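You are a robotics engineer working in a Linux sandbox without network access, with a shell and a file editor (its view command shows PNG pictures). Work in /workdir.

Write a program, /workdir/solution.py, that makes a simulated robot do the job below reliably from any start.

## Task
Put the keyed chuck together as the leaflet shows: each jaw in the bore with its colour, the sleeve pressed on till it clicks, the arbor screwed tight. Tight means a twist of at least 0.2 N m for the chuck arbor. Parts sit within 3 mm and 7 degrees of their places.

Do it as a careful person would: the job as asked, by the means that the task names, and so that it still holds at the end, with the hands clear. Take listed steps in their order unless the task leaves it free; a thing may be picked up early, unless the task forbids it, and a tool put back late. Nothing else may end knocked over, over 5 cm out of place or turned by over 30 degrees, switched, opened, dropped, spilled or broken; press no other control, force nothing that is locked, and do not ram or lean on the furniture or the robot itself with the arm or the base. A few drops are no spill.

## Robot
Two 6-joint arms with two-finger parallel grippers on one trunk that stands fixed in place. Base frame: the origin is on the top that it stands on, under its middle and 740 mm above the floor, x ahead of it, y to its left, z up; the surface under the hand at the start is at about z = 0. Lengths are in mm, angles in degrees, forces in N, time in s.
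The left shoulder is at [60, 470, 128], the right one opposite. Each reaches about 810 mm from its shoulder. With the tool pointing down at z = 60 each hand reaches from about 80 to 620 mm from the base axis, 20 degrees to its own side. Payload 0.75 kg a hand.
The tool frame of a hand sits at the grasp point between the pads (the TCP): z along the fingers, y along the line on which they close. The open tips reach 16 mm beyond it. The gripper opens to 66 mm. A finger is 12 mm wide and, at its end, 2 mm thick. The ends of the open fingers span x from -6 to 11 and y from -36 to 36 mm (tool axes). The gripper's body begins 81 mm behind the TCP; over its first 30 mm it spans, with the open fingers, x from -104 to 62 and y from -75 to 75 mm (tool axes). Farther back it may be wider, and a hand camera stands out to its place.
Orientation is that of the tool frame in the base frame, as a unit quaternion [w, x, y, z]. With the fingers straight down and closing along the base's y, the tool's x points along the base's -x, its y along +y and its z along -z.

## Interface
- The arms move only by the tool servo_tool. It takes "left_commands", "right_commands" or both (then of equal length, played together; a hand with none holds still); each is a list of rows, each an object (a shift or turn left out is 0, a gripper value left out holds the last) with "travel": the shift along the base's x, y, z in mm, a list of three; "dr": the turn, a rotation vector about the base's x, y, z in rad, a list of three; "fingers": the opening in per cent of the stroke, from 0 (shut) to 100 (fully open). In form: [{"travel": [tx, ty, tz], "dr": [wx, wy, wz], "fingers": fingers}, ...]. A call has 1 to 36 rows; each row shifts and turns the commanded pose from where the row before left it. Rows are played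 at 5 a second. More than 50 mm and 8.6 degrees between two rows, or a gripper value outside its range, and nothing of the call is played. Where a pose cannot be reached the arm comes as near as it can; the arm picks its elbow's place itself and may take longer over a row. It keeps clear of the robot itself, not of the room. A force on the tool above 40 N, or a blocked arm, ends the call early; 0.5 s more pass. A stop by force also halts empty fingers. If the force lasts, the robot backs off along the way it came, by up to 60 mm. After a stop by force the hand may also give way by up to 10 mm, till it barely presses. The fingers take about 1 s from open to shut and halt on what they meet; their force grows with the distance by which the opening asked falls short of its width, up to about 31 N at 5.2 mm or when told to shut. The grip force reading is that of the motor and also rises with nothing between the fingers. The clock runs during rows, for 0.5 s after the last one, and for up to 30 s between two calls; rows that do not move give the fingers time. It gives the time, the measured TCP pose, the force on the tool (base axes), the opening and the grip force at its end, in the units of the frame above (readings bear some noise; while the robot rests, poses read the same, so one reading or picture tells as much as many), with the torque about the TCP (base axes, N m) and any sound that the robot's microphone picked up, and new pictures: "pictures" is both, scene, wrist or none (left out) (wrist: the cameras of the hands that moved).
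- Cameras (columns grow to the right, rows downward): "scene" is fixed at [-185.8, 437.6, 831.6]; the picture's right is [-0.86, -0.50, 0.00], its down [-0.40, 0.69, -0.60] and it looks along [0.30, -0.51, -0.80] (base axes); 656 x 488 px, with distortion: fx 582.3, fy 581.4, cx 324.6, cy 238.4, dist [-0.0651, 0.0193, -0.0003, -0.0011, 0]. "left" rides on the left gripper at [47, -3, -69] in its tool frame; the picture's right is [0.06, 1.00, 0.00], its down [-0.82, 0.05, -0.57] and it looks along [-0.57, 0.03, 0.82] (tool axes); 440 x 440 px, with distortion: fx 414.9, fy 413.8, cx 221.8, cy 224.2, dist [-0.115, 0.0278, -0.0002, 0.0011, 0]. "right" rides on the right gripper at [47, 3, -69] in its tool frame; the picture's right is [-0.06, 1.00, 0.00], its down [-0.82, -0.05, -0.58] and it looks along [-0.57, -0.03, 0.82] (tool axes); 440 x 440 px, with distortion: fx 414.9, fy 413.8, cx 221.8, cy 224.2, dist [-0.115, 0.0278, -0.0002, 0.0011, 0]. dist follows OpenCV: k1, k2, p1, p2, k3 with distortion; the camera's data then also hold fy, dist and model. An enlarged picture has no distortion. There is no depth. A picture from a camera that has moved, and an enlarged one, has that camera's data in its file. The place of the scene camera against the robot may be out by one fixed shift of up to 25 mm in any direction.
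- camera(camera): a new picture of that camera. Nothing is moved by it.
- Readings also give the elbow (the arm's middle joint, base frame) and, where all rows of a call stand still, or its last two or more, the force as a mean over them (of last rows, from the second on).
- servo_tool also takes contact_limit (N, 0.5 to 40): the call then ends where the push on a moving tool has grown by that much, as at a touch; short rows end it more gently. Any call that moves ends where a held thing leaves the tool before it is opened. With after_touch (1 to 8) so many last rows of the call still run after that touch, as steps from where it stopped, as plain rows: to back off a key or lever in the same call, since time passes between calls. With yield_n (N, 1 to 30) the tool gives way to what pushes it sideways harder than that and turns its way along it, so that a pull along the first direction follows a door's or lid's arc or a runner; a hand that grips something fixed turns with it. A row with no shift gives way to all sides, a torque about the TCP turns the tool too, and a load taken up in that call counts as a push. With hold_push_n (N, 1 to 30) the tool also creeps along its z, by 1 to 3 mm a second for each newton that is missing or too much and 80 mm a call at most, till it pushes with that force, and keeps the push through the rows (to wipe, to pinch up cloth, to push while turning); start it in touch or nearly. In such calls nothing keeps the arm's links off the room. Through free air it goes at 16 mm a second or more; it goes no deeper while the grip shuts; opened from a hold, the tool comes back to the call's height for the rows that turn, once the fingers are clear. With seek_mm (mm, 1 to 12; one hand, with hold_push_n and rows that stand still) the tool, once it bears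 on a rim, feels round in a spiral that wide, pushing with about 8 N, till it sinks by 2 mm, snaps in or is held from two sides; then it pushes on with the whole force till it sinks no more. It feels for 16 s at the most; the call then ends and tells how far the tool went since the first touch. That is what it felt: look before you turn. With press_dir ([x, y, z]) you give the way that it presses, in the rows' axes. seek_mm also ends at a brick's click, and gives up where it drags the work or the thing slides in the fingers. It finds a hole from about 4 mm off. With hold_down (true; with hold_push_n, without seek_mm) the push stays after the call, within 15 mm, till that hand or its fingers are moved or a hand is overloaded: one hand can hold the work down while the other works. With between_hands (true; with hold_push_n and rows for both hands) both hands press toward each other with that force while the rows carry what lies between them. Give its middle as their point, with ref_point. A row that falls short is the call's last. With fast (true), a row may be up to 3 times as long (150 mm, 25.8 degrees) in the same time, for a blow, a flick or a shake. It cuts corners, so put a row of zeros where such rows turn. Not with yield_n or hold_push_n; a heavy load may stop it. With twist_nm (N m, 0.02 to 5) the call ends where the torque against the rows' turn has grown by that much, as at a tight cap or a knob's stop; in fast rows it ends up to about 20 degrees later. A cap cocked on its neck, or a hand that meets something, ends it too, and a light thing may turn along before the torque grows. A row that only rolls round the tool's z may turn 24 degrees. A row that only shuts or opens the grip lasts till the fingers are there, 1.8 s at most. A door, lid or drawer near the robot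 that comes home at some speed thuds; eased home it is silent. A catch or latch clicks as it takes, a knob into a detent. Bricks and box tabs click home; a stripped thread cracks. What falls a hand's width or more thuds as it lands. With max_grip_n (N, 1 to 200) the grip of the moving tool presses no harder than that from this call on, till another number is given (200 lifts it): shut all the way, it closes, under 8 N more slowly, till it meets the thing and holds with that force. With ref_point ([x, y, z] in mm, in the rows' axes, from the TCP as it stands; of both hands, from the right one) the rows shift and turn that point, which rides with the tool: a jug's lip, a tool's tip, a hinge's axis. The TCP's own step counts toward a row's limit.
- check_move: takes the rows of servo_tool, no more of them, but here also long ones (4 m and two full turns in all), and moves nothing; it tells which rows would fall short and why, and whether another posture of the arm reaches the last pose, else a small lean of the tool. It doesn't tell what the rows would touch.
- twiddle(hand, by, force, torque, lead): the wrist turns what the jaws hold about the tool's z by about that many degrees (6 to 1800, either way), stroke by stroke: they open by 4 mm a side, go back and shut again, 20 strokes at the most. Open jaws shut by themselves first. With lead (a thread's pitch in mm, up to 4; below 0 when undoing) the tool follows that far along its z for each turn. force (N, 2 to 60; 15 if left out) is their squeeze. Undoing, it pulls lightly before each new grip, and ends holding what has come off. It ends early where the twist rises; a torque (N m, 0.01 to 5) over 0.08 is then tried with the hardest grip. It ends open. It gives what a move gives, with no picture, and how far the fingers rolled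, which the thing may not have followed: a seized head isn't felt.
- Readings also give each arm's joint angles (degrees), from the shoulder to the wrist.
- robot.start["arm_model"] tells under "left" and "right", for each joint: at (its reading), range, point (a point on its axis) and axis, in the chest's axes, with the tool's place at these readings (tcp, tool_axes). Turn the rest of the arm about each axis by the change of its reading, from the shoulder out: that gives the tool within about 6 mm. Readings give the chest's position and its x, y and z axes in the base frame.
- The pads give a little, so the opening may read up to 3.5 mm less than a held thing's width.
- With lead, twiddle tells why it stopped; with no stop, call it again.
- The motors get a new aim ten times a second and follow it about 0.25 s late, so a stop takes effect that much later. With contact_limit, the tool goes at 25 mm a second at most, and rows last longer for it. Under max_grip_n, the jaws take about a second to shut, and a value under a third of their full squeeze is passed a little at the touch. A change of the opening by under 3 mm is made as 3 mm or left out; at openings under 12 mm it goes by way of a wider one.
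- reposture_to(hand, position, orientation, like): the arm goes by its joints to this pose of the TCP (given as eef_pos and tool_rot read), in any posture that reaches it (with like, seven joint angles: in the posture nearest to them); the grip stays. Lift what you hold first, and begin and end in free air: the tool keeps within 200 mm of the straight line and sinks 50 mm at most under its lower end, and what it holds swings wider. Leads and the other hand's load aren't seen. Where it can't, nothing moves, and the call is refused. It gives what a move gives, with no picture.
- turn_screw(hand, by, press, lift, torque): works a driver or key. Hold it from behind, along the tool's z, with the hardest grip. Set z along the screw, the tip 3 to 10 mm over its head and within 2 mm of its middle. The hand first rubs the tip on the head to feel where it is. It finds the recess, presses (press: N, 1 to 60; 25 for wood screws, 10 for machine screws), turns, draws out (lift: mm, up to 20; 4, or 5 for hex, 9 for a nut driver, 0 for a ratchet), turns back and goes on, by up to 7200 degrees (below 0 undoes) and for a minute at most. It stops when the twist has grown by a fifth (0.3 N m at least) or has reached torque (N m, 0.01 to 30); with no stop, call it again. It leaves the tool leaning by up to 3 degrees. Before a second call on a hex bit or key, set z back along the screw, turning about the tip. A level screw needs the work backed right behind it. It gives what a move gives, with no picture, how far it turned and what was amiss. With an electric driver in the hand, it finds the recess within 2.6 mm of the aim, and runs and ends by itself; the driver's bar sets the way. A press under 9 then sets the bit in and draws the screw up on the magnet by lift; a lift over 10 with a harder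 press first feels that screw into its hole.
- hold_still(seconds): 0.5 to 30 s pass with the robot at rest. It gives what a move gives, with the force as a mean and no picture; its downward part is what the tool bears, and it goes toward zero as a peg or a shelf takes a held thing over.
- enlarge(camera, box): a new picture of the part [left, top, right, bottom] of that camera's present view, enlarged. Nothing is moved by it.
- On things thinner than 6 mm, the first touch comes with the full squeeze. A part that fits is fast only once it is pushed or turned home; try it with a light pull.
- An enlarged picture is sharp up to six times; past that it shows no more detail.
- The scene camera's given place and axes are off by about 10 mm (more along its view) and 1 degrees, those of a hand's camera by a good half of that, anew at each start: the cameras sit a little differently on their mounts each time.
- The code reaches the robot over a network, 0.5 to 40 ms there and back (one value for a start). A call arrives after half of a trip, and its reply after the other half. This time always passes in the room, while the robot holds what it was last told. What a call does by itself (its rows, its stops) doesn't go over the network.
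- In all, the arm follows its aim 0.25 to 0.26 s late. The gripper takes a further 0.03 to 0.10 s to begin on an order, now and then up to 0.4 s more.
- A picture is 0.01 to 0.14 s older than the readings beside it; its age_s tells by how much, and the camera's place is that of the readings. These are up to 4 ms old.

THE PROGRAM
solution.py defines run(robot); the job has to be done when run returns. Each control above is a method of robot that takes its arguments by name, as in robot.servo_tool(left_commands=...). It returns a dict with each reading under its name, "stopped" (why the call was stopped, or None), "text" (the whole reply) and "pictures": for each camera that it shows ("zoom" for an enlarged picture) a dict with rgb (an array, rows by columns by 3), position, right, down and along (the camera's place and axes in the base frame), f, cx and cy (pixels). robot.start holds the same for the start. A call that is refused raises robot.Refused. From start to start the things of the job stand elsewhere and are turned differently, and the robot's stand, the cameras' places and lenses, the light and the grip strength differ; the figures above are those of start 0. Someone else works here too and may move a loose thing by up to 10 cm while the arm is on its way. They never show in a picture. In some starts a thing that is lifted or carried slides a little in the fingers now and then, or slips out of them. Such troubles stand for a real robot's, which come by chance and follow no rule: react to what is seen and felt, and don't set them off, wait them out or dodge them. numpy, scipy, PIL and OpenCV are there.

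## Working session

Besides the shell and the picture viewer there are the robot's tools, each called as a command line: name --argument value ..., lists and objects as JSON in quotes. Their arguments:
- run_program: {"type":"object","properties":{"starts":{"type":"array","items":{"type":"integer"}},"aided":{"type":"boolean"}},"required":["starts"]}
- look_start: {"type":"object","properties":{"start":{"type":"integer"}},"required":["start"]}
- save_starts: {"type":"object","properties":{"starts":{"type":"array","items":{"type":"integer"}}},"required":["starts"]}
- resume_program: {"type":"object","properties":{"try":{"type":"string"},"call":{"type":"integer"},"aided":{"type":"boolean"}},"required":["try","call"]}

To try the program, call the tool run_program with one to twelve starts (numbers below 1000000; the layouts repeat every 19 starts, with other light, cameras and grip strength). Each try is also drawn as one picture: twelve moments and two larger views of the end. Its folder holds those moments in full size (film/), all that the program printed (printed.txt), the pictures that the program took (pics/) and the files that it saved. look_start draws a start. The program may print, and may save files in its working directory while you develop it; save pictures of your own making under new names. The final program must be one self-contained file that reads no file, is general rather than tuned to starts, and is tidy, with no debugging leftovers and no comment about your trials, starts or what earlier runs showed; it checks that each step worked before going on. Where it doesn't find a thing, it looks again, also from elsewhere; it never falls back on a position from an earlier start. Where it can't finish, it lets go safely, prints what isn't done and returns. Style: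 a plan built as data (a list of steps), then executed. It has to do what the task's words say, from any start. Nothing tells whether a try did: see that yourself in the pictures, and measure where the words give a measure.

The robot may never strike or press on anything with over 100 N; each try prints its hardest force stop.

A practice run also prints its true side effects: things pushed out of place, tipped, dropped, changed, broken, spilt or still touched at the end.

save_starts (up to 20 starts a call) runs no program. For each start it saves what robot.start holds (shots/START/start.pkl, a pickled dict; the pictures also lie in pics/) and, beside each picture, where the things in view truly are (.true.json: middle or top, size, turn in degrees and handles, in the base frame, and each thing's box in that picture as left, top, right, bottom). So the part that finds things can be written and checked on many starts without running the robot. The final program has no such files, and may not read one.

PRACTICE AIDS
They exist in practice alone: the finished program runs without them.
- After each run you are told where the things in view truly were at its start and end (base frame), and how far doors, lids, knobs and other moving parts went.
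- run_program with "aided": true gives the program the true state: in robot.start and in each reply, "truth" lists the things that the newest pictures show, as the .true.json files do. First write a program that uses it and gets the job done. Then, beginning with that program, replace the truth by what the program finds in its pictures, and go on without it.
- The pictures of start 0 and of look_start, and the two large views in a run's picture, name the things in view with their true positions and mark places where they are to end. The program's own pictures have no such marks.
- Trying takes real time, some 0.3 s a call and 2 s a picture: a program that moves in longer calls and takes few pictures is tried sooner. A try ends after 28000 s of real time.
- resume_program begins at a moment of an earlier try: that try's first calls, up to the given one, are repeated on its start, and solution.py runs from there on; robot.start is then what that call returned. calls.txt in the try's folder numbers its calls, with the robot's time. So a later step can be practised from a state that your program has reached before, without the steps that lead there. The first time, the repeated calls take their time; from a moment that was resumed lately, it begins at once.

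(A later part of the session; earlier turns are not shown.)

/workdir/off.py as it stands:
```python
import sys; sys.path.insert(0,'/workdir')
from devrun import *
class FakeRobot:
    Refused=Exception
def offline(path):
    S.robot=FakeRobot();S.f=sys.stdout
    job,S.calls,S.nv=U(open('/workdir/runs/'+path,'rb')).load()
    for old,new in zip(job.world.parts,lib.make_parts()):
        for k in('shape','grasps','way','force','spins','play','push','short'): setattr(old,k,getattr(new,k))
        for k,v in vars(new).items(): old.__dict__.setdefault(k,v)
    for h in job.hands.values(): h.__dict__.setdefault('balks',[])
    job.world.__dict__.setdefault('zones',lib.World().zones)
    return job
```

```bash
cd /workdir; cat src/c_vision.py; cat bench.py; cat an73.py
```

```text
# ---------------------------------------------------------------- pictures


def sample(image, uv):
    uv = np.asarray(uv, np.float32)
    flat = uv.reshape(-1, uv.shape[-2], 2)
    out = cv2.remap(image, flat[..., 0], flat[..., 1], cv2.INTER_LINEAR, borderMode=cv2.BORDER_REPLICATE)
    return out.reshape(uv.shape[:-1] + image.shape[2:])


def ramp(value, low, high):
    return np.clip((value - low) / (high - low), 0, 1)


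def facing(tone, blur):
    """For eight directions, how clearly an edge lies across it within about `blur` pixels."""
    tone = cv2.GaussianBlur(tone, (0, 0), max(.5, blur / 4))
    gx, gy = (cv2.Sobel(tone, -1, *order) / 8 for order in ((1, 0), (0, 1)))
    xx, xy, yy = (gx * gx).sum(2), (gx * gy).sum(2), (gy * gy).sum(2)
    slopes = [np.sqrt(np.abs(xx * c * c + 2 * xy * c * s + yy * s * s))
              for c, s in np.float32([(np.cos(a), np.sin(a)) for a in np.arange(8) * np.pi / 8])]
    disc, maps = cv2.getStructuringElement(cv2.MORPH_ELLIPSE, (2 * int(blur / 2) + 1,) * 2), []
    for k, across in enumerate(slopes):
        clear = np.clip((across - 1.5 * slopes[k - 4] - .004) / (across + .02), 0, 1)
        maps.append(cv2.GaussianBlur(cv2.dilate(clear, disc), (0, 0), max(.4, blur / 3)))
    return np.array(maps) - .7 * np.mean(maps, 0)


def direction_bins(normal):
    return np.int32(np.round(np.arctan2(normal[..., 1], normal[..., 0]) / (np.pi / 8))) % 8


class View:
    """One picture with its lens, the camera's pose, and the (shape, pose) pairs that the hand puts in front of it."""

    def __init__(self, picture, pose):
        self.rgb, self.pose, self.covers = np.asarray(picture['rgb']), pose, []
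        self.size = np.array(self.rgb.shape[1::-1])
        self.focal = np.array([picture['f'], picture.get('fy', picture['f'])])
        self.centre = np.array([picture['cx'], picture['cy']])
        self.dist = np.array(picture.get('dist', [0] * 5), float)
        self.tone = cv2.GaussianBlur(np.log(self.rgb.astype(np.float32) + 25), (0, 0), .7)

    def paints(self):
        """For each paint, how much each pixel looks like it (up to 1; below 0 for a wrong colour)."""
        red, green, blue = self.tone.transpose(2, 0, 1)
        warm, gold = red - green, green - blue
        plain = (np.abs(warm) < .12) & (np.abs(gold + .03) < .14) & (self.rgb.max(2) < 245) & (green > 4.5)
        warm, gold = (chroma - np.float32(np.median(np.r_[chroma[plain], np.zeros(2000)])) for chroma in (warm, gold))
        hues = {'red': ramp(warm - np.abs(gold), .1, .28), 'yellow': ramp(gold - 1.2 * np.abs(warm - .05), .28, .48),
                'blue': ramp(-warm - gold, .2, .36) * ramp(blue, 4.4, 4.7)}
        return {**{name: 2 * hue - sum(hues.values()) for name, hue in hues.items()},
                'grey': ramp(np.abs(warm + gold - .05), .38, .24), 'dark': ramp(green, 4.9, 4.5)}

    def facing(self):
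        return facing(self.tone, 3)

    def finger_edges(self):
        fingers, grip = self.covers[0]
        return self.project(apply(grip, fingers.curves[:, :3]))

    def project(self, points):
        points = (points - self.pose[:3, 3]) @ self.pose[:3, :3]
        x = np.clip(points[..., :2] / np.maximum(points[..., 2:], 1), -1.5, 1.5)
        k1, k2, p1, p2, _ = self.dist
        a, b = x[..., :1], x[..., 1:]
        r2 = a * a + b * b
        x = x * (1 + k1 * r2 + k2 * r2 ** 2) + np.concatenate(
            [2 * p1 * a * b + p2 * (r2 + 2 * a * a), p1 * (r2 + 2 * b * b) + 2 * p2 * a * b], -1)
        return x * self.focal + self.centre

    def ray(self, uv):
        x = cv2.undistortPoints(np.reshape((uv - self.centre) / self.focal, (1, 1, 2)), np.eye(3), self.dist)
        return self.pose[:3, :3] @ unit(np.r_[x.ravel(), 1])

    def at_height(self, uv, z):
        way = self.ray(uv)
        return self.pose[:3, 3] + way * (z - self.pose[2, 3]) / min(way[2], -.05)

    def blobs(self, paint, least, most):
        count, _, stats, centres = cv2.connectedComponentsWithStats(np.uint8(self.paints[paint] > .5))
        return [centres[k] for k in range(1, count) if least <= stats[k, cv2.CC_STAT_AREA] <= most]

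    def holds(self, uv, margin=3):
        return ((uv > margin) & (uv < self.size - 1 - margin)).all(-1)

    def shows(self, points, covers):
        seen = self.holds(self.project(points)) & (points[:, 2] > -3)
        for shape, pose in [*covers, *self.covers]:
            back = inv(pose)
            seen[seen] = ~shape.hides(apply(back, points[seen]), apply(back, self.pose[:3, 3]))
        return seen

    def outline(self, shape, pose, covers=()):
        """The shape's edges that this picture should show; covers are (shape, pose) pairs that may hide it."""
        edges = shape.edges(apply(inv(pose), self.pose[:3, 3]))
        return edges[self.shows(apply(pose, edges[:, :3]), [(shape, pose), *covers])]

    def normals(self, edges, pose):
        edges = placed(pose, edges)
        uv = self.project(edges[:, :3])
        along = unit(self.project(edges[:, :3] + .01 * edges[:, 3:]) - uv)
        return uv, np.c_[-along[:, 1], along[:, 0]]

    def nearest_edges(self, uv, normal, reach):
        """Offset along each normal to the likeliest edge within reach pixels, and that edge's contrast."""
        steps = np.arange(-reach - 1, reach + 1.01, .5)
        grid = uv[:, None] + normal[:, None] * steps[:, None]
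        along = np.c_[normal[:, 1], -normal[:, 0]][:, None]
        tone = sum(sample(self.tone, grid + k * along) for k in (-2, -1, 0, 1, 2)) / 5
        slope = norm(tone[:, 2:] - tone[:, :-2], axis=2)
        a, b, c, steps = slope[:, :-2], slope[:, 1:-1], slope[:, 2:], steps[2:-2]
        merit = np.sqrt(np.minimum(b, .4)) * (b >= a) * (b >= c) * np.exp(-1.5 * (steps / reach) ** 2)
        best = np.arange(len(uv)), merit.argmax(1)
        fine = .25 * (a[best] - c[best]) / np.minimum(a[best] - 2 * b[best] + c[best], -1e-6)
        return steps[best[1]] + np.clip(fine, -.5, .5), b[best] * (merit[best] > 0)

    def pull(self, edges, pose, reach):
        """Normal equations for the step (in the shape's frame) that lays its edges on the picture's."""
        if len(edges) < 4:
            return np.zeros((6, 6)), np.zeros(6)
        uv, normal = self.normals(edges, pose)
        offset, contrast = self.nearest_edges(uv, normal, reach)
        points = apply(pose, edges[:, :3])
        slope = np.stack([((self.project(points + .01 * axis) - uv) * normal).sum(1) / .01 for axis in pose[:3, :3].T], 1)
        jacobian = np.c_[np.cross(edges[:, :3], slope), slope]
        weight = ramp(contrast, .02, .06) / (1 + (3 * offset / reach) ** 2) / reach ** 2
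        return jacobian.T * weight @ jacobian, jacobian.T * weight @ offset

    def slide(self, shape, pose, pixels, covers=(), scales=(1,)):
        """The pose, shifted across and along the view, whose edges fit best."""
        edges, eye = self.outline(shape, pose, covers), self.pose[:3, 3]
        maps = np.pad(self.facing, ((0, 0), (pixels,) * 2, (pixels,) * 2))
        sight, best = apply(pose, shape.middle) - eye, (0, pose)
        for scale in scales:
            trial = shift(sight * (scale - 1)) @ pose
            uv, normal = self.normals(edges, trial)
            inside = self.holds(uv, 0)
            score = np.zeros((2 * pixels + 1,) * 2, np.float32)
            for (u, v), k in zip(np.int32(uv[inside] + .5), direction_bins(normal[inside])):
                score += maps[k, v:v + 2 * pixels + 1, u:u + 2 * pixels + 1]
            if score.max() > best[0]:
                move = np.array(np.unravel_index(score.argmax(), score.shape))[::-1] - pixels
                way, level = self.ray(self.project(eye + sight) + move), self.pose[:3, 2]
                best = score.max(), shift((way * (sight @ level) / (way @ level) - sight) * scale) @ trial
        return best[1]

    def agreement(self, edges, pose):
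        """For each edge, how well the picture shows it just there and in that direction (0 to 1)."""
        if not len(edges):
            return np.zeros(0)
        uv, normal = self.normals(edges, pose)
        offset, contrast = self.nearest_edges(uv, normal, 3)
        there, along = uv + normal * offset[:, None], np.c_[normal[:, 1], -normal[:, 0]]
        across, lengthwise = (norm(sample(self.tone, there + way) - sample(self.tone, there - way), axis=1) for way in (normal, along))
        return ramp(contrast, .02, .05) * np.exp(-(offset / 1.4) ** 2) * ramp(lengthwise / (across + 1e-6), 1, .4)

    def painted(self, shape, pose, covers=()):
        """For each visible point of the skin, how well it has its paint."""
        marks = [np.zeros(0)]
        for paint, points in shape.skin.items():
            points = apply(pose, points)
            points = points[self.shows(points, [(shape, pose), *covers])]
            if len(points):
                marks.append(sample(self.paints[paint], self.project(points)))
        return np.concatenate(marks)


Match = collections.namedtuple('Match', 'pose share paint count information')


def stiffness(shape, pose, spread, axes=np.eye(3)):
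    """The weight matrix of a doubt (degrees, mm; one or three of each, along the axes) about a shape's middle."""
    carry = np.kron(np.eye(2), axes.T @ pose[:3, :3]) @ np.block([[np.eye(3), np.zeros((3, 3))], [np.cross(shape.middle, np.eye(3)), np.eye(3)]])
    return carry.T / np.r_[np.radians(spread[0]) * np.ones(3), spread[1] * np.ones(3)] ** 2 @ carry


def fit(views, shape, pose, spread, covers=(), reaches=(8, 5, 3, 2), axes=np.eye(3), slop=(.15, .5), guess=None):
    """Lays a shape's edges on those of the pictures, each of which may be off by the slop.

    The Match tells the share of the visible edges and of the paint that the pictures bear out.
    """
    prior, tie, believed = stiffness(shape, pose, spread, axes), stiffness(shape, pose, slop), pose
    pose, own = pose if guess is None else guess, np.zeros((len(views), 6))
    for i, reach in enumerate(reaches):
        if i % 2 == 0:
            outlines = [view.outline(shape, pose, covers) for view in views]
        for _ in range(3):
            terms = [view.pull(edges, pose @ motion(step), reach) for view, edges, step in zip(views, outlines, own)]
            terms = [(h, g + h @ step, inv(h + tie)) for (h, g), step in zip(terms, own)]
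            common = np.linalg.solve(prior + sum(tie @ soft @ h for h, _, soft in terms),
                                     sum(tie @ soft @ g for _, g, soft in terms) - prior @ step_of(inv(believed) @ pose))
            pose, own = pose @ motion(common), [soft @ (g - h @ common) for h, g, soft in terms]
    marks = np.concatenate([view.agreement(edges, pose @ motion(step)) for view, edges, step in zip(views, outlines, own)])
    paint = np.concatenate([view.painted(shape, pose @ motion(step), covers) for view, step in zip(views, own)])
    return Match(pose, marks.sum() / (len(marks) + 4), (paint.sum() + .5) / (len(paint) + 1), len(marks), sum(h for h, _, _ in terms))


class Chart:
    """The edges and paints of several pictures from above, drawn level by level on a grid over the table.

    The edges of `known` things are left out.
    """
    BORDER, LEVEL = 60, 3

    def __init__(self, views, box, cell, known=()):
        self.views, self.cell, self.levels = views, cell, {}
        self.grid = np.stack(np.meshgrid(np.arange(box[0], box[1], cell), np.arange(box[2], box[3], cell)), -1)
        self.clear, self.kept = [], np.ones(self.grid.shape[:2], np.float32)
        for view in views:
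            pixels = lattice(*[np.arange(2, view.size[0], 8)] * 2)[:, ::-1]
            far = view.pose[:3, 3] + 150 * unit(np.c_[(pixels - view.centre) / view.focal, np.ones(len(pixels))]) @ view.pose[:3, :3].T
            hidden = np.zeros(len(far), bool)
            for shape, pose in view.covers:
                hidden |= shape.hides(apply(inv(pose), far), apply(inv(pose), view.pose[:3, 3]))
            hidden = cv2.dilate(np.float32(hidden).reshape(int(np.sqrt(len(far))), -1), np.ones((3, 3)))
            clear = cv2.resize(1 - hidden, tuple(view.size))
            for shape, pose in known:
                points = apply(pose, shape.curves[:, :3])
                for top, foot in zip(*(np.int32(view.project(points - drop * Z)) for drop in (0, 9))):
                    cv2.line(clear, tuple(top), tuple(foot), 0, 8)
            self.clear.append(clear)

    def level(self, index):
        if index not in self.levels:
            points = np.dstack([self.grid, np.full(self.grid.shape[:2], index * self.LEVEL)])
            total, count = 0, 0
            for view, clear in zip(self.views, self.clear):
                uv = view.project(points)
                seen = sample(clear, uv) * view.holds(uv)
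                maps = [*facing(sample(view.tone, uv), 2), *(sample(paint, uv) for paint in view.paints.values())]
                total, count = total + np.array(maps) * seen, count + seen
            self.levels[index] = np.pad(np.float32(total / (count + .25)) * self.kept, ((0, 0), (self.BORDER,) * 2, (self.BORDER,) * 2))
        return self.levels[index]

    def forget(self, points):
        """Blanks the chart around some points."""
        for u, v in np.int32((points[:, :2] - self.grid[0, 0]) / self.cell):
            cv2.circle(self.kept, (int(u), int(v)), int(6 / self.cell), 0, -1)
        for level in self.levels.values():
            level *= np.pad(self.kept, self.BORDER)

    def score(self, shape, pose):
        """How well the shape fits at each cell, with its middle there and its turn and height as in the pose."""
        pose = shift(*-apply(pose, shape.middle)[:2], 0) @ pose
        eye, (rows, columns) = apply(inv(pose), 350 * Z), self.grid.shape[:2]
        edges = np.vstack([shape.edges(eye), shape.grain])
        edges = placed(pose, edges[~shape.hides(edges[:, :3], eye)])
        edges = edges[np.abs(edges[:, 5]) < .85]
        edges = edges[::1 + len(edges) // 110]
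        bins = direction_bins(np.c_[-edges[:, 4], edges[:, 3]])
        weights = (np.abs(wrap(bins[:, None] - bins, 8)) < 1.5).sum(1) ** -.7
        layers = [(edges[:, :3], bins, weights / weights.sum() * len(edges) / (len(edges) + 15))]
        for paint, points in shape.skin.items():
            points = apply(pose, points[~shape.hides(points, eye)])
            weight = (.15 if paint in ('grey', 'dark') else .5) / (len(points) + 1)
            layers.append((points, itertools.repeat(8 + list(self.views[0].paints).index(paint)), itertools.repeat(weight)))
        score = np.zeros((rows, columns), np.float32)
        for points, channels, weights in layers:
            for (u, v, k), channel, weight in zip(np.int32(np.round(points / (self.cell, self.cell, self.LEVEL))), channels, weights):
                score += float(weight) * self.level(k)[channel, self.BORDER + v:, self.BORDER + u:][:rows, :columns]
        return score

    def peaks(self, shape, groups, places, each, allowed=True):
        """The best places for a shape that may lie in any of the poses, shifted over the table.

        For each place, it lists one pose from each of the groups that fit best there.
        """
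        scores = [np.array([self.score(shape, pose) * allowed for pose in poses], np.float16) for poses in groups]
        best, found = np.max([score.max(0) for score in scores], 0), []
        while len(found) < places and best.max() > 0:
            distance, guesses = norm(self.grid - self.grid.reshape(-1, 2)[best.argmax()], axis=2), []
            for poses, score in zip(groups, scores):
                near = score[:, distance < 14]
                k, cell = np.unravel_index(near.argmax(), near.shape)
                guesses.append((near.max(), shift(*self.grid[distance < 14][cell] - apply(poses[k], shape.middle)[:2], 0) @ poses[k]))
            found.append([pose for _, pose in sorted(guesses, key=lambda guess: -guess[0])[:each]])
            best[distance < 24] = 0
        return found
import os;os.environ['OMP_NUM_THREADS']='1';os.environ['OPENBLAS_NUM_THREADS']='1'
from off import *
import functools,cv2;cv2.setNumThreads(1)
C=pickle.load(open('tmp/cases.pkl','rb'))
def case(c):
    job=offline(f"{c['run']}/ck_{c['ck']}.pkl");w=job.world;part=w.part(c['name']);part.pose=None;part.on_body=None
    D=[load(f"runs/{c['run']}/v{n:03d}.pkl") for n in c['v']];views=[]
    for d in D:
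        v=View(d['pic'],d['pose']);v.covers=[(fingers_shape(d['width']),d['grip'])];views.append(v)
    middle=np.mean([v.pose[:3,3]+165*v.pose[:3,2] for v in views],0)
    T=(D[0]['truth'] or [])+(D[1]['truth'] or [])
    refs=[]
    for nme,key in(('jaw board','left board'),('sleeve board','right board'),('chuck body',None)):
        for t in tr(nme,T+[dict(name='')])[:1]:
            p=w.fixed[key][1] if key else w.body
            o=p[:2,3]-t['centre'][:2]
            if norm(o)<25: refs.append((norm(p[:2,3]-middle[:2]),o))
    off=min(refs,key=lambda r:r[0])[1] if refs else np.zeros(2)
    ts=[t for t in T if TN[c['name']] in t['name']]
    t=min(ts,key=lambda t:norm(np.array(t['centre'][:2])+off-middle[:2]),default=None)
    if t is not None:
        t=dict(t,at=np.array(t['centre'])+np.r_[off,0])
        if norm(t['at'][:2]-middle[:2])>32: t=None
    return w,part,views,middle,t
def chosen(): return [c for i,c in enumerate(C) if c['drop'] or c['name'].split()[-1]=='arbor' or (c['name'].endswith('half') and i%2) or i%8==0]
def cands(c):
    w,part,views,middle,t=case(c)
    covers,merit=w.things(part),functools.partial(w.merit,part)
    chart=Chart(views,(middle[0]-55,middle[0]+55,middle[1]-55,middle[1]+55),1)
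    near,floors=norm(chart.grid-middle[:2],axis=2)<22,FLOORS[:2+(norm((middle-w.body[:3,3])[:2])<90)]
    out=[]
    for guesses in chart.peaks(part.shape,ways_to_lie(part.shape,rests(part.kind,floors),12),2,10,near):
        for k,g in enumerate(guesses):
            m=fit(views,part.shape,g,(12,5),covers,(5,3));m=fit(views,part.shape,m.pose,(12,5),covers,(4,3,2,2));out.append(('free',k,m))
            m=fit(views,part.shape,g,((1,1,12),(5,5,1)),covers,(5,4,3,2,2));out.append(('tied',k,m))
    return t,[(a,k,m.pose,m.share,m.paint,m.count,w.clearance(apply(m.pose,part.shape.points),part)) for a,k,m in out]
if __name__=='__main__':
    k=int(sys.argv[1]);R=[]
    for c in chosen()[k::2]:
        try: R.append((c,*cands(c)))
        except Exception as e: print(c,repr(e))
    pickle.dump(R,open(f'tmp/cands{k}.pkl','wb'))
from off import *
R=load('tmp/cands0.pkl')+load('tmp/cands1.pkl')
P={p.name:p for p in make_parts()}
DIRS=np.array([[np.cos(a),np.sin(a)] for a in np.arange(24)*np.pi/12])
def topple(part,pose,clear,tol):
    pts=apply(pose,part.shape.points)[clear<clear.min()+tol,:2]-apply(pose,part.shape.middle)[:2]
    return (pts@DIRS.T).min(0).max()
def merit(part,x,st=0,cnt=None,tol=3,lo=4,hi=12):
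    a,k,pose,share,paint,count,clear=x
    if part.kind in('jaw','arbor') and pose[2,2]>.7: clear=np.where(part.shape.points[:,2]<24,np.maximum(clear,0),clear)
    m=share*(.55+.45*paint)*(1-.5*ramp(abs(clear.min()),2.5,8))
    if st: m*=1-st*ramp(topple(part,pose,clear,tol),lo,hi)
    if cnt: m*=ramp(count,*cnt)
    return m
def err(part,pose,t):
    ax=(turn(Z,t['yaw'])@turn(X,t['tilt']))[:3,2]
    tilt=angle(pose[:3,2],Z);d=apply(pose,part.shape.middle)-t['at']
    dt=abs(tilt-t['tilt'])
    if part.kind in('jaw','arbor','ring'): dt=abs(min(tilt,180-tilt)-min(t['tilt'],180-t['tilt']))
    return norm(d[:2]),abs(d[2]),dt
def evaluate(name,kinds=('free',),gate=.42,show=False,**kw):
    S=collections.defaultdict(collections.Counter)
    for c,t,X_ in R:
        part=P[c['name']];xs=[x for x in X_ if x[0] in kinds]
        if not xs: continue
        x=max(xs,key=lambda x:merit(part,x,**kw));m=merit(part,x,**kw)
        if t is None: r='false' if m>gate else 'none'
        else:
            e=err(part,x[2],t);ok=e[0]<7 and e[1]<4 and e[2]<7
            r='miss' if m<=gate else 'ok' if ok else 'wrong'
        S[part.kind][r]+=1
        if show and r in('false','miss','wrong'): print(r,c['run'],c['v'],part.kind,x[0],f'm{m:.2f} sh{x[3]:.2f} p{x[4]:.2f} n{x[5]} c{x[6].min():.1f} top{topple(part,x[2],x[6],3):.0f}',apply(x[2],part.shape.middle).round(),f't{angle(x[2][:3,2],Z):.0f}',t and (t['at'].round(),t['tilt']))
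    print(name,{k:dict(v) for k,v in S.items()})
if __name__=='__main__':
    evaluate('old');evaluate('tied',('free','tied'));evaluate('st',('free','tied'),st=.4);evaluate('st cnt',('free','tied'),st=.4,cnt=(20,110),show=True)
```

```bash
cd /workdir; cat rescan.py; cat off.py; cat ed.py; cat drops.py; cat full.py; cat devrun.py; cat build.py
```

```text
from off import *
def views(job,run,ns):
    out=[]
    for n in ns:
        d=load(f'runs/{run}/v{n:03d}.pkl');v=View(d['pic'],d['pose']);v.hand=job.hands[d['hand']];v.q=d['q'];v.width=d['width'];v.n=n;v.picture=d['pic'];out.append(v.hand.place_view(v))
    return out
def ck(run):
    f=glob.glob(f'runs/{run}/ck_seen.pkl') or sorted(glob.glob(f'runs/{run}/ck_[0-9]*.pkl'),key=lambda f:int(f.split('_')[-1][:-4]))[2:3]
    return offline(f[0][5:])
if __name__=='__main__':
  for run in('045_start18','043_start5'):
    job=ck(run);w=job.world;vs=views(job,run,range(27,33));p=w.part('arbor');p.pose=None
    T=tr('arbor',load(f'runs/{run}/v030.pkl')['truth']);print(T)
    c=np.array(T[0]['centre']);middle=-245
    for known in([*w.fixed.values(),(BODY,w.body)],[]):
        chart=Chart(vs,(-70,330,middle-205,middle+205),1.7,known)
        for o in w.parts:
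            if o.pose is not None: chart.forget(apply(o.pose,o.shape.points))
        for (up,fl),g in zip(RESTS['arbor'],ways_to_lie(ARBOR,RESTS['arbor'],15)):
            if 20<angle(up,Z)<40 or angle(up,Z)==90:
                s=np.array([chart.score(ARBOR,q) for q in g]);near=norm(chart.grid-c[:2],axis=2)<10
                print(len(known),angle(up,Z).round(),fl,'true',s[:,near].max().round(3),'all',s.max().round(3))
    ms=[fit(vs,ARBOR,shift(c)@turn(Z,a)@turn(Y,31)@shift(0,0,-33),(12,5),w.things(),(6,4,3,2)) for a in range(0,360,20)];m=max(ms,key=quality);print(quality(m),w.merit(p,m),pp(m.pose),m.count,m.share,m.paint)
import sys; sys.path.insert(0,'/workdir')
from devrun import *
class FakeRobot:
    Refused=Exception
def offline(path):
    S.robot=FakeRobot();S.f=sys.stdout
    job,S.calls,S.nv=U(open('/workdir/runs/'+path,'rb')).load()
    for old,new in zip(job.world.parts,lib.make_parts()):
        for k in('shape','grasps','way','force','spins','play','push','short'): setattr(old,k,getattr(new,k))
        for k,v in vars(new).items(): old.__dict__.setdefault(k,v)
    for h in job.hands.values(): h.__dict__.setdefault('balks',[])
    job.world.__dict__.setdefault('zones',lib.World().zones)
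    return job
def sub(f,a,b,n=1):
    f=f if '/' in f or not f[1]=='_' else '/workdir/src/'+f
    s=open(f).read();assert s.count(a)>=1,(f,'missing',a[:80]);assert n==0 or s.count(a)==n,(f,s.count(a),a[:80]);open(f,'w').write(s.replace(a,b))
def between(f,a,b,new):
    f=f if '/' in f or not f[1]=='_' else '/workdir/src/'+f
    s=open(f).read();i=s.index(a);j=s.index(b,i+1) if b else len(s);open(f,'w').write(s[:i]+new+s[j:])
import sys; sys.path.insert(0,'/workdir')
from devrun import *
def inject(robot,p=.6):
    rng=np.random.default_rng(int(abs(sum(robot.start['left_eef_pos']))*10));seen=set();go=lib.Job.go
    def mygo(job,hand,pose,width=None):
        part=hand.held
        if part and part.name not in seen:
            seen.add(part.name)
            if rng.random()<(p if part.kind!='jaw' else p/2):
                real=hand.robot
                class R:
                    def __getattr__(s,k): return getattr(real,k)
                    def servo_tool(s,**kw):
                        k=hand.name+'_commands';rows=kw[k];n=int(rng.integers(2,max(3,len(rows)-2)))
                        rows=[dict(r) for r in rows[:n+3]];rows[min(n,len(rows)-1)]['fingers']=min(100,(hand.width+14)/.66);kw[k]=rows
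                        r=real.servo_tool(**kw);r['stopped']='injected drop';log('DROP',part.name,n,r[hand.name+'_eef_pos']);return r
                for o in job.hands.values():
                    if o is not hand and o.side*o.pose[1,3]<370: job.park(o)
                hand.robot=R()
                try: return go(job,hand,pose,width)
                finally: hand.robot=real
        return go(job,hand,pose,width)
    lib.Job.go=mygo
@guard
def run(robot): inject(robot);lib.run(robot)
import sys; sys.path.insert(0,'/workdir')
from devrun import *
@guard
def run(robot): lib.run(robot)
"dev wrapper: tracing, overlays, checkpoints"
import sys,os,time,pickle,traceback,re
sys.path.insert(0,'/workdir')
import lib
from tools import *
T0=time.time()
class S: f=None;calls=0;nv=0;robot=None;truth=None;clock=0;job=None;cpu=0
def log(*a):
    print(f'[{S.calls} {S.clock:.0f}s]',*[f'{x:.2f}' if isinstance(x,float) else x for x in a],file=S.f,flush=True)
class Tap:
    def __init__(s,robot): s.r=robot;s.start=robot.start;s.Refused=robot.Refused
    def __getattr__(s,k):
        f=getattr(s.r,k)
        def g(**kw):
            r=f(**kw);S.calls+=1;S.clock=r.get('clock',S.clock)
            if r.get('truth'): S.truth=r['truth']
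            if k not in('camera','enlarge'):
                x=[l[:260] for l in r['text'].split('\n') if not re.match('(left_|right_|chest|clock|right joints|left joints|stops so far|stopped in)',l)]
                if x or r['stopped']: log('  !!',r['stopped'] or '',*x)
            return r
        return g
def tr(name,truth=None): return [t for t in (truth or S.truth or []) if name in t['name']]
def pp(p): return f'{p[:3,3].round(1)} t{angle(p[:3,2],Z):.0f}@{heading(p[:3,2]):.0f} x{heading(p[:3,0]):.0f}' if p is not None else 'None'
def gp(p): return f'{p[:3,3].round(1)} lean{angle(p[:3,2],-Z):.0f}@{heading(-p[:3,2]):.0f} y{heading(p[:3,1]):.0f}'
def tb(t):
    b=tr('chuck body')
    if not b: return str(t['centre'])
    return f"{apply(turn(Z,-b[0]['yaw']),np.array(t['centre'])-np.r_[b[0]['centre'][:2],0]).round(1)} y{wrap(t['yaw']-b[0]['yaw']):.0f} t{t.get('tilt',0):.0f}"
def wrapm(cls,name,after=None,before=None):
    f=getattr(cls,name)
    def g(*a,**k):
        if before: before(*a,**k)
        r=f(*a,**k)
        if after: after(r,*a,**k)
        return r
    setattr(cls,name,g)
def nm(shape):
    for n in('BODY','HALF','SLEEVE','RING','ARBOR','LEAFLET','JAW_BOARD','SLEEVE_BOARD'):
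        v=getattr(lib,n)
        if v.reach==shape.reach and len(v.curves)==len(shape.curves): return n
    return 'JAW' if shape.skin else 'FING'
def keep(view,*a,**k):
    S.nv+=1;view.n=S.nv;view.call=S.calls
    pickle.dump(dict(pic=view.picture,q=view.q,hand=view.hand.name,width=view.width,pose=view.pose,grip=view.grip,truth=S.truth,call=S.calls),open(f'v{S.nv:03d}.pkl','wb'))
FITS=[];SENDS=[]
def fitted(m,views,shape,pose,*a,**k):
    who=sys._getframe(2).f_code.co_name
    if who.startswith('find') or who[0]=='<' or who=='scan': return
    if who=='fit_hold' and sys._getframe(3).f_code.co_name!='see_hold': return
    note(m,views,shape,pose,who)
def note(m,views,shape,pose,who):
    d=apply(m.pose,shape.middle)-apply(pose,shape.middle)
    log(f'   fit {who} {nm(shape)} v{[getattr(v,'n',0) for v in views]} sh{m.share:.2f} p{m.paint:.2f} n{m.count} d{d.round(1)} r{np.degrees(rotvec(m.pose@inv(pose))).round(1)}')
    for v in views: FITS.append((v.n,nm(shape),inv(v.pose)@m.pose,who))
    pickle.dump(FITS,open('fits.pkl','wb'))
def found(ms,chart,shape,poses,covers,merit,*a,**k):
    views=chart.views
    log('   found',nm(shape),*[f'{merit(m):.2f} {apply(m.pose,shape.middle).round()} t{angle(m.pose[:3,2],Z):.0f};' for m in ms[:3]])
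    if ms:
        for v in views: FITS.append((v.n,nm(shape),inv(v.pose)@ms[0].pose,'find'))
        pickle.dump(FITS,open('fits.pkl','wb'))
def split(r,views,ring,covers):
    log('   split',float(r));pickle.dump(([(v.picture,v.pose,v.width,v.grip) for v in views],ring,S.job.world.body,S.truth),open(f'split{S.calls}.pkl','wb'))
def install():
    wrapm(lib.Hand,'view_in',keep);wrapm(lib,'split_turn',split);wrapm(lib,'fit',fitted);wrapm(lib,'find_part',found)
    wrapm(lib,'find_flat',lambda m,views,shape,*a:log('flat',nm(shape),m.share,pp(m.pose)))
    wrapm(lib,'find_fingers',lambda r,p,mount,w:log('fingers',r[1],step_of(r[0]@inv(mount))*[57,57,57,1,1,1]))
    wrapm(lib,'find_body',lambda m,v,*a:log('   find_body',v.n,m and f'{m.share:.2f} {pp(m.pose)}'))
    wrapm(lib.Calibration,'surprise',lambda r,*a:log('   surprise',r) if r>4 else 0)
    wrapm(lib.Calibration,'new_place',lambda r,c,p:log('   new place',r,pp(p)))
    def b(h,pose,point=(0,0,10),*a,**k): S.m0=h.miss(pose,point);S.c0=S.calls
    wrapm(lib.Hand,'settle',lambda r,h,pose,point=(0,0,10),*a,**k:log('   settle',S.m0.round(1),'->',h.miss(pose,point).round(1),f'{gap(pose,h.pose)[1]:.1f}deg in',S.calls-S.c0),b)
    wrapm(lib.Hand,'squeeze',lambda r,h,f:log('   squeezed',h.width,h.reply[h.name+'_grip_force'],gp(h.pose),'q',h.q.round()))
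    for n in [n for n in vars(lib.Job) if n[0]!='_' and n not in('go','park','look_at','overviews','see_body','see_hold','find_leaflet','update','withdraw','nearer_hand','sweep','body_covers','sight_body','aim','present','approach','examine','slide_in','check_board','stroke','put_back')]:
        wrapm(lib.Job,n,None,lambda j,*a,n=n,**k:log(n,*[getattr(x,'name','') for x in a],f'cpu{time.process_time():.0f}'))
    def sb(h,commands,*a,**k): S.q0=h.q.copy();S.u0=h.slack.copy()
    def sa(r,h,commands,*a,**k):
        if len(commands):
            SENDS.append(dict(h=h.name,q0=S.q0,u0=S.u0,cmd=np.array(commands),q=h.q.copy(),ok=r,who=sys._getframe(3).f_code.co_name,call=S.calls,J=np.delete(h.reply[h.name+'_joint angles'],2),P=lib.read_pose(h.reply,h.name),F=h.reply[h.name+'_contact_force'],T=h.reply[h.name+'_ft_torque']));pickle.dump(SENDS,open('sends.pkl','wb'))
    wrapm(lib.Hand,'send',sa,sb)
    wrapm(lib.Job,'slide_in',lambda r,j,h,near,home,f,*a:log('   slide_in',r,h.miss(home,h.hold[:3,3]).round(1),f'{gap(home,h.pose)[1]:.1f}deg'))
    def T(self,*a): Exception.__init__(self,*a);log('TROUBLE',*a)
    lib.Trouble.__init__=T
    def stepwrap(step):
        def action(job,*a):
            log('STEP',step.name,f'real{time.time()-T0:.0f}');checkpoint(job,str(S.calls))
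            try: getattr(job,step.action.__name__)(*a)
            except lib.Trouble: raise
            except Exception: log('Error',traceback.format_exc());raise
        return step._replace(action=action)
    lib.PLAN[:]=[stepwrap(s) for s in lib.PLAN]
    def mv(m,w,hs,part,*a): m and log('   MOVE',f'{m.cost:.1f}',m.hand.name,gp(m.grip),'w',m.grasp.width,'rest',m.rests and pp(m.rests[0]),'from',pp(part.pose))
    wrapm(lib,'best_move',mv)
    wrapm(lib,'choose_nut_seats',lambda r,w,h:log('   nut yaw',heading(w.halves()[0].seats[0][:3,0])))
    wrapm(lib,'best_orbit',lambda r,w,hs,c,*a:log('   orbit',r[0].name,gp(c@r[1][0]),'..',gp(c@r[1][-1])))
    wrapm(lib.Job,'inspect',lambda r,j,*ps,**k:[log('   ASTRAY',p.name,*map(float,p.astray()),pp(p.on_body),'true',*[tb(t) for t in tr(TN[p.name])]) for p in ps])
    wrapm(lib.Hand,'take',lambda r,h,*a:setattr(S,'fh',h.first_hold))
    wrapm(lib.Job,'see_hold',lambda r,j,h,v:h.first_hold is not getattr(S,'fh',0) and (log('   NEWHOLD',*map(float,gap(h.first_hold,getattr(S,'fh',h.hold)))),setattr(S,'fh',h.first_hold)))
    wrapm(lib.Job,'read_nut',lambda r,j:log('   NUT',*map(float,r)))
    wrapm(lib.Job,'press',lambda r,*a:log('   pressed',r))
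    wrapm(lib.Job,'screw',lambda r,*a:log('   screwed',r))
    wrapm(lib.Job,'__init__',lambda r,j,*a:setattr(S,'job',j))
def begin(robot):
    S.f=open('out.txt','w');S.truth=S.truth0=robot.start.get('truth');install();S.robot=Tap(robot);return S.robot
class P(pickle.Pickler):
    def persistent_id(s,o):
        if o is S.robot: return 'robot'
        for n in('BODY','HALF','SLEEVE','RING','ARBOR','LEAFLET','JAW_BOARD','SLEEVE_BOARD'):
            if o is getattr(lib,n): return n
    def reducer_override(s,o):
        if isinstance(o,lib.View): return mkview,({k:v for k,v in vars(o).items() if k not in('tone','facing','paints','hand')},),{'hand':o.hand}
        if isinstance(o,lib.Lathe): return lib.Lathe,(o.profile,o.cut)
        return NotImplemented
def mkview(d):
    v=lib.View(d['picture'],d['pose']);v.__dict__.update(d);return v
class AnyGrasp:
    def __new__(c,*a): return lib.Grasp(*a) if len(a)==len(lib.Grasp._fields) else lib.Grasp(*[None]*len(lib.Grasp._fields))
class U(pickle.Unpickler):
    def find_class(s,m,n):
        if n=='Grasp': return AnyGrasp
        return super().find_class(m,n)
    def persistent_load(s,p): return S.robot if p=='robot' else getattr(lib,p)
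def checkpoint(job,name):
    for vs in job.overview.values():
        for v in vs: v.__dict__.pop('facing',0);v.__dict__.pop('paints',0)
    P(open(f'ck_{name}.pkl','wb')).dump((job,S.calls,S.nv));log('CHECKPOINT',name)
def restore(path):
    job,S.calls,S.nv=U(open('/workdir/runs/'+path,'rb')).load()
    for old,new in zip(job.world.parts,lib.make_parts()):
        for k in('shape','grasps','way','force','spins','play','push','short'): setattr(old,k,getattr(new,k))
        for k,v in vars(new).items(): old.__dict__.setdefault(k,v)
    for h in job.hands.values(): h.read(S.robot.start)
    job.world.zones=lib.World().zones
    S.job=job
    return job
TN={'red jaw':'red chuck jaw','yellow jaw':'yellow chuck jaw','blue jaw':'blue chuck jaw','first nut half':'split nut half','second nut half':'split nut half','sleeve':'knurled sleeve','back ring':'back ring','arbor':'chuck arbor'}
def seed(job,truth):
    "rough poses from the truth"
    for p in job.world.parts:
        t=tr(TN[p.name],truth)[-1 if 'second' in p.name else 0]
        b=tr('jaw board' if p.side=='left' else 'sleeve board',truth)[0];off=job.world.fixed[p.side+' board'][1][:2,3]-b['centre'][:2]
        R=turn(Z,t['yaw'])@turn(X,t['tilt'])
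        p.pose=shift(np.r_[off,0]+t['centre'])@R@shift(-p.shape.middle)
def guard(f):
    def run(robot):
        try: f(begin(robot))
        except Exception:
            log(traceback.format_exc());print(traceback.format_exc()[-120:])
            if S.job: checkpoint(S.job,'fail')
        log('end real',time.time()-T0,'cpu',time.process_time())
    return run

def resume(path,robot):
    job=restore(path)
    lib.Job.__init__=lambda j,r:(j.__dict__.update(vars(job)),setattr(S,'job',j))[1]
    lib.run(robot)
import glob,sys
src=''.join(open(f).read() for f in sorted(glob.glob('/workdir/src/[a-z]_*.py')))
open('/workdir/lib.py','w').write(src)
if len(sys.argv)>1: open('/workdir/solution.py','w').write(src)
```

```bash
cd /workdir; cat src/f_hand.py; cat src/a_base.py
```

```text
# ---------------------------------------------------------------- one arm with its gripper and camera

STROKE = 66
REAR_ROOM = {'left': 190, 'right': 114}
DOWN = frame(np.diag([-1., 1, -1]))


class Trouble(Exception):
    """Something did not go as planned; the step is taken up again from what is seen."""


def read_pose(reply, name):
    w, x, y, z = reply[name + '_tool_rot']
    return frame(Rotation.from_quat([x, y, z, w]).as_matrix(), reply[name + '_eef_pos'])


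def camera_pose(picture):
    axes = np.array([picture['right'], picture['down'], picture['along']]).T
    return frame(Rotation.from_matrix(axes).as_matrix(), picture['position'])


def row_between(a, b, count=1):
    """The row that, played so many times, takes the tool from one pose to the other."""
    return {'travel': ((b - a)[:3, 3] / count).tolist(), 'dr': (rotvec(b @ inv(a)) / count).tolist()}


class Hand:
    """Works in true poses of the grip, whose frame is tied to the fingertips as the camera sees them.

    A moving joint trails its command by the friction band; `slack` is how far it trails now.
    """
    SPRINGS, BAND = np.radians([260, 260, 300, 55, 55, 30]), np.array([.15, .64, .3, .2, .22, .15])
    SAG = np.array([0, .1, .09, .3, .1, 0])

    def __init__(self, robot, name):
        self.robot, self.name, self.side = robot, name, SIDES[name]
        mount = inv(read_pose(robot.start, name)) @ camera_pose(robot.start['pictures'][name])
        self.model, self.eye = ArmModel(self.side, mount), mount
        self.slack, self.held, self.hold, self.heard, self.balks = np.zeros(6), None, None, '', []
        self.read(robot.start)

    def read(self, reply):
        self.q = joints_for(self.side, read_pose(reply, self.name))
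        self.width, self.reply = reply[self.name + '_width'], reply
        self.gripping, self.propped = reply[self.name + '_grip_force'] > 2.5, reply[self.name + '_contact_force'][2] > 11

    @property
    def pose(self):
        return self.pose_at(self.q)

    def pose_at(self, q):
        return self.model.camera(q) @ inv(self.eye)

    def joints(self, pose):
        return self.model.readings(pose @ self.eye, exact=pose.ndim == 2)

    def margin(self, q):
        """How many degrees keep the joints from their limits, and the upper arm from the wall behind it."""
        rear = -UPPER_ARM[2] * np.sin(np.radians(q[..., :2])).prod(-1)
        return np.minimum(joint_margin(q), (REAR_ROOM[self.name] - rear) / 4)

    def reachable(self, pose):
        """The pose, leant about the fingertips as little as it takes to keep the joints within their ranges."""
        tips = apply(pose, 12 * Z)
        poses = np.array([turn(axis, lean, tips) @ pose for lean in range(9) for axis in (Y, self.side * -X, -Y, self.side * X)])
        return poses[(self.margin(self.joints(poses)) > -.6).argmax()]

    def misgivings(self, q):
        """A cost for joint angles near those at which something went wrong."""
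        return sum(3 * ramp(np.abs(q - balk).max(-1), 22, 6) for balk in self.balks)

    def slopes(self, point):
        """Turn (rad) and shift of a point of the grip, per degree of each joint."""
        _, frames, axes = chain(self.side, self.q)
        return twists(shift(apply(self.pose, point)), axes, frames[:, :3, 3])

    def order(self, q):
        """The tool pose to be commanded for the arm to sag to these joint angles."""
        return chain(self.side, q - self.SAG * weight_torques(self.side, q))[0]

    def may_go(self, pose, width):
        """Whether the robot lets the hand come to a pose from behind, or would keep it off the arm's base."""
        if norm((pose[:3, 3] - shoulder(self.side))[:2]) > 200:
            return True
        if abs(self.width - width) > 3:
            self.spread(width)
        behind = self.joints(pose @ shift(0, 0, -40))
        poses = [self.order(q) for q in (*np.linspace(self.q, behind, 4), self.joints(pose))]
        rows = [row_between(a, b) for a, b in zip(poses, poses[1:])]
        return 'fall short' not in self.robot.check_move(**{self.name + '_commands': rows})['text']

    def send(self, commands, fingers=None, **options):
        """Plays joint commands as rows; tells whether all of them were played."""
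        rows, last = [], self.order(self.q + self.slack)
        for command in commands:
            pose = self.order(command)
            distance, degrees = gap(pose, last)
            count = 1 + int(max(distance / 49, degrees / 8.4))
            rows += count * [row_between(last, pose, count)]
            last = pose
        if fingers is not None:
            rows[:1] = [{**(rows[0] if rows else {}), 'fingers': float(np.clip(100 * fingers / STROKE, 0, 100))}]
        aim = commands[-1] if len(commands) else self.q + self.slack
        for first in range(0, len(rows), 36):
            self.read(self.robot.servo_tool(**{self.name + '_commands': rows[first:first + 36]}, pictures='none', **options))
            self.heard += self.reply['text'].lower()
            if self.reply['stopped'] or 'out of reach' in self.reply['text']:
                self.slack = np.zeros(6)
                return False
        self.slack = aim - self.q
        return True

    def play(self, path, pace=35, touching=False, push=None, **options):
        """Follows joint waypoints at `pace` mm a row, allowing for friction. Unless `touching`, the way is to be free.

        `push` is a (force, point of the grip) that builds up on the way.
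        """
        steps, start = [self.q], self.q
        if self.margin(np.array(path)).min() < min(-1.6, self.margin(self.q) - .5):
            raise Trouble('a pose is out of reach')
        for goal in path:
            distance, degrees = gap(chain(self.side, steps[-1])[0], chain(self.side, goal)[0])
            count = 1 + int(max(distance, degrees * 5, np.abs(goal - steps[-1]).max() * 5) / pace)
            steps += list(np.linspace(steps[-1], goal, count + 1)[1:])
        if pace > 10 and len(steps) > 2:
            steps[-1:] = [goal + share * (steps[-2] - goal) for share in (.4, .12, 0)]
        lead, turned, commands = np.zeros(6), self.q, []
        load = np.zeros(6) if push is None else np.degrees(self.slopes(push[1])[3:].T @ push[0]) / 1000 / self.SPRINGS
        for i, q in enumerate(steps[1:], 1):
            moving = np.abs(q - turned) > .04
            lead, turned = np.where(moving, np.sign(q - turned) * self.BAND, lead), np.where(moving, q, turned)
            commands.append(q + lead + load * i / (len(steps) - 1))
        whole = self.send(commands + commands[-1:] * 2 + [goal + load], **options)
        if not touching:
            if not whole:
                self.balks.append(goal)
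                raise Trouble('the %s arm was stopped: %s' % (self.name, self.reply['stopped'] or 'out of reach'))
            if not self.propped:
                self.slack = np.clip(self.slack, -self.BAND, self.BAND) / 2 * (np.abs(self.q - start).max() < 3)
        return whole

    def straight(self, *poses, step=8):
        """Joint waypoints along straight lines from here through the poses."""
        path, last = [], self.pose
        for pose in poses:
            count = 1 + int(max(gap(pose, last)) / step)
            path += [self.joints(blend(last, pose, k / count)) for k in range(1, count + 1)]
            last = pose
        return path

    def miss(self, pose, point):
        return apply(pose, point) - apply(self.pose, point)

    def settle(self, pose, point=(0, 0, 10), within=.6, tries=9, weights=(1, 1, .5)):
        """Nudges the joints till a point of the grip is where the pose puts it; returns how far off it stays.

        A joint that moves at all slips by a little more or less than asked, so as few are moved as will do.
        A hand that comes no nearer is held up by something, and stops pushing.
        """
        scale, offs, strain = np.r_[np.degrees([.45] * 3), weights], [0, 0], np.zeros(6)
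        for left in range(tries, -1, -1):
            error = scale * np.r_[rotvec(pose @ inv(self.pose)), self.miss(pose, point)]
            offs.append(norm(error[3:]))
            if self.propped or min(offs[-3:]) > max(2.5, .6 * offs[-3]) or norm(self.slopes(point)[3:] @ strain) > 3.5:
                self.slack += strain
                self.relax()
                break
            if not left or offs[-1] < within * (1 if left > 3 else 1.5) and norm(error[:3]) < .75:
                break
            options, slopes = [], scale[:, None] * self.slopes(point)
            for moved in itertools.islice(itertools.product((0, 1), repeat=6), 1, None):
                some = slopes * moved
                step = np.linalg.solve(some.T @ some + .03 * np.eye(6), some.T @ error)
                options.append((np.sum((error - some @ step) ** 2) + np.sum((.16 * some) ** 2), step.tolist()))
            goal = self.q + min(options)[1]
            self.play([goal], pace=9)
            strain += goal - self.q - self.slack
        return offs[-1]

    def relax(self):
        """Takes off whatever push is left."""
        self.send([self.q])

    def take(self, part, grasp, hold):
        self.held, self.grasp, self.hold, self.first_hold, self.clarity = part, grasp, hold, hold, 0

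    def lost_hold(self):
        return not self.gripping or self.width < max(self.grasp.width - 5, .8)

    def spread(self, width):
        self.send([], fingers=width, max_grip_n=200)

    def squeeze(self, force):
        self.send([], fingers=0, max_grip_n=force)

    def look(self):
        return self.view_in(self.robot.camera(camera=self.name), self.name)

    def enlarge(self, view, point, radius):
        """An enlarged view of what lies round a point in the present one."""
        half = min(view.focal[0] * radius / norm(point - view.pose[:3, 3]), 150)
        middle = np.clip(view.project(point), half, view.size - 1 - half)
        return self.view_in(self.robot.enlarge(camera=self.name, box=np.int32([*(middle - half), *(middle + half)]).tolist()), 'zoom')

    def view_in(self, reply, name):
        picture, self.heard = reply['pictures'][name], self.heard + reply['text'].lower()
        view = View(picture, None)
        view.hand, view.picture, view.width = self, picture, self.width
        view.q = joints_for(self.side, camera_pose(picture) @ inv(self.model.mount))
        return self.place_view(view)

    def place_view(self, view):
        """Sets a view's pose and covers by what is now known of the arm."""
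        view.grip = self.pose_at(view.q)
        view.pose, view.covers = view.grip @ self.eye, [(fingers_shape(view.width), view.grip)]
        return view
"""Assembles the keyed chuck: jaws, split nut halves, sleeve, back ring and arbor.

Poses are 4 x 4 matrices, lengths are in mm and angles in degrees unless a name says otherwise.
"""
import collections
import contextlib
import copy
import functools
import itertools

import cv2
import numpy as np
from scipy import ndimage
from scipy.optimize import least_squares
from scipy.spatial.transform import Rotation

# ---------------------------------------------------------------- rigid motions

X, Y, Z = np.eye(3)
inv = np.linalg.inv
norm = np.linalg.norm


def unit(v):
    return v / (norm(v, axis=-1, keepdims=True) + 1e-12)


def rotation(vector):
    """Rotation matrix of a rotation vector in rad."""
    return cv2.Rodrigues(np.array(vector, float))[0]


def rotvec(matrix):
    return Rotation.from_matrix(matrix[:3, :3]).as_rotvec()


def frame(rot=np.eye(3), at=(0, 0, 0)):
    pose = np.eye(4)
    pose[:3, :3], pose[:3, 3] = rot, at
    return pose


def shift(*offset):
    return frame(at=np.ravel(offset))


def turn(axis, degrees, about=(0, 0, 0)):
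    rot = rotation(np.radians(degrees) * np.asarray(axis))
    return frame(rot, about - rot @ about)


def motion(step):
    """The pose of a small step: rotation vector in rad, then shift."""
    return frame(rotation(step[:3]), step[3:6])


def step_of(pose):
    return np.r_[rotvec(pose), pose[:3, 3]]


def apply(pose, points):
    return np.asarray(points, float) @ pose[:3, :3].T + pose[:3, 3]


def angle(a, b):
    return np.degrees(np.arccos(np.clip(np.dot(unit(a), unit(b)), -1, 1)))


def heading(v):
    return np.degrees(np.arctan2(v[1], v[0]))


def wrap(degrees, period=360):
    return (degrees + period / 2) % period - period / 2


def align(a, b):
    """The smallest turn that takes direction a to direction b."""
    axis = np.cross(a, b)
    return turn(unit(axis) if norm(axis) > 1e-9 else unit(np.cross(a, (1, 2, 3))), angle(a, b))


def blend(a, b, share):
    return frame(rotation(share * rotvec(b @ inv(a))) @ a[:3, :3], a[:3, 3] + share * (b[:3, 3] - a[:3, 3]))


def gap(a, b):
    """Distance and angle between two poses."""
    return norm(a[:3, 3] - b[:3, 3]), np.degrees(norm(rotvec(a @ inv(b))))


def alike(a, b, distance, degrees):
    return gap(a, b)[0] < distance and gap(a, b)[1] < degrees
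```

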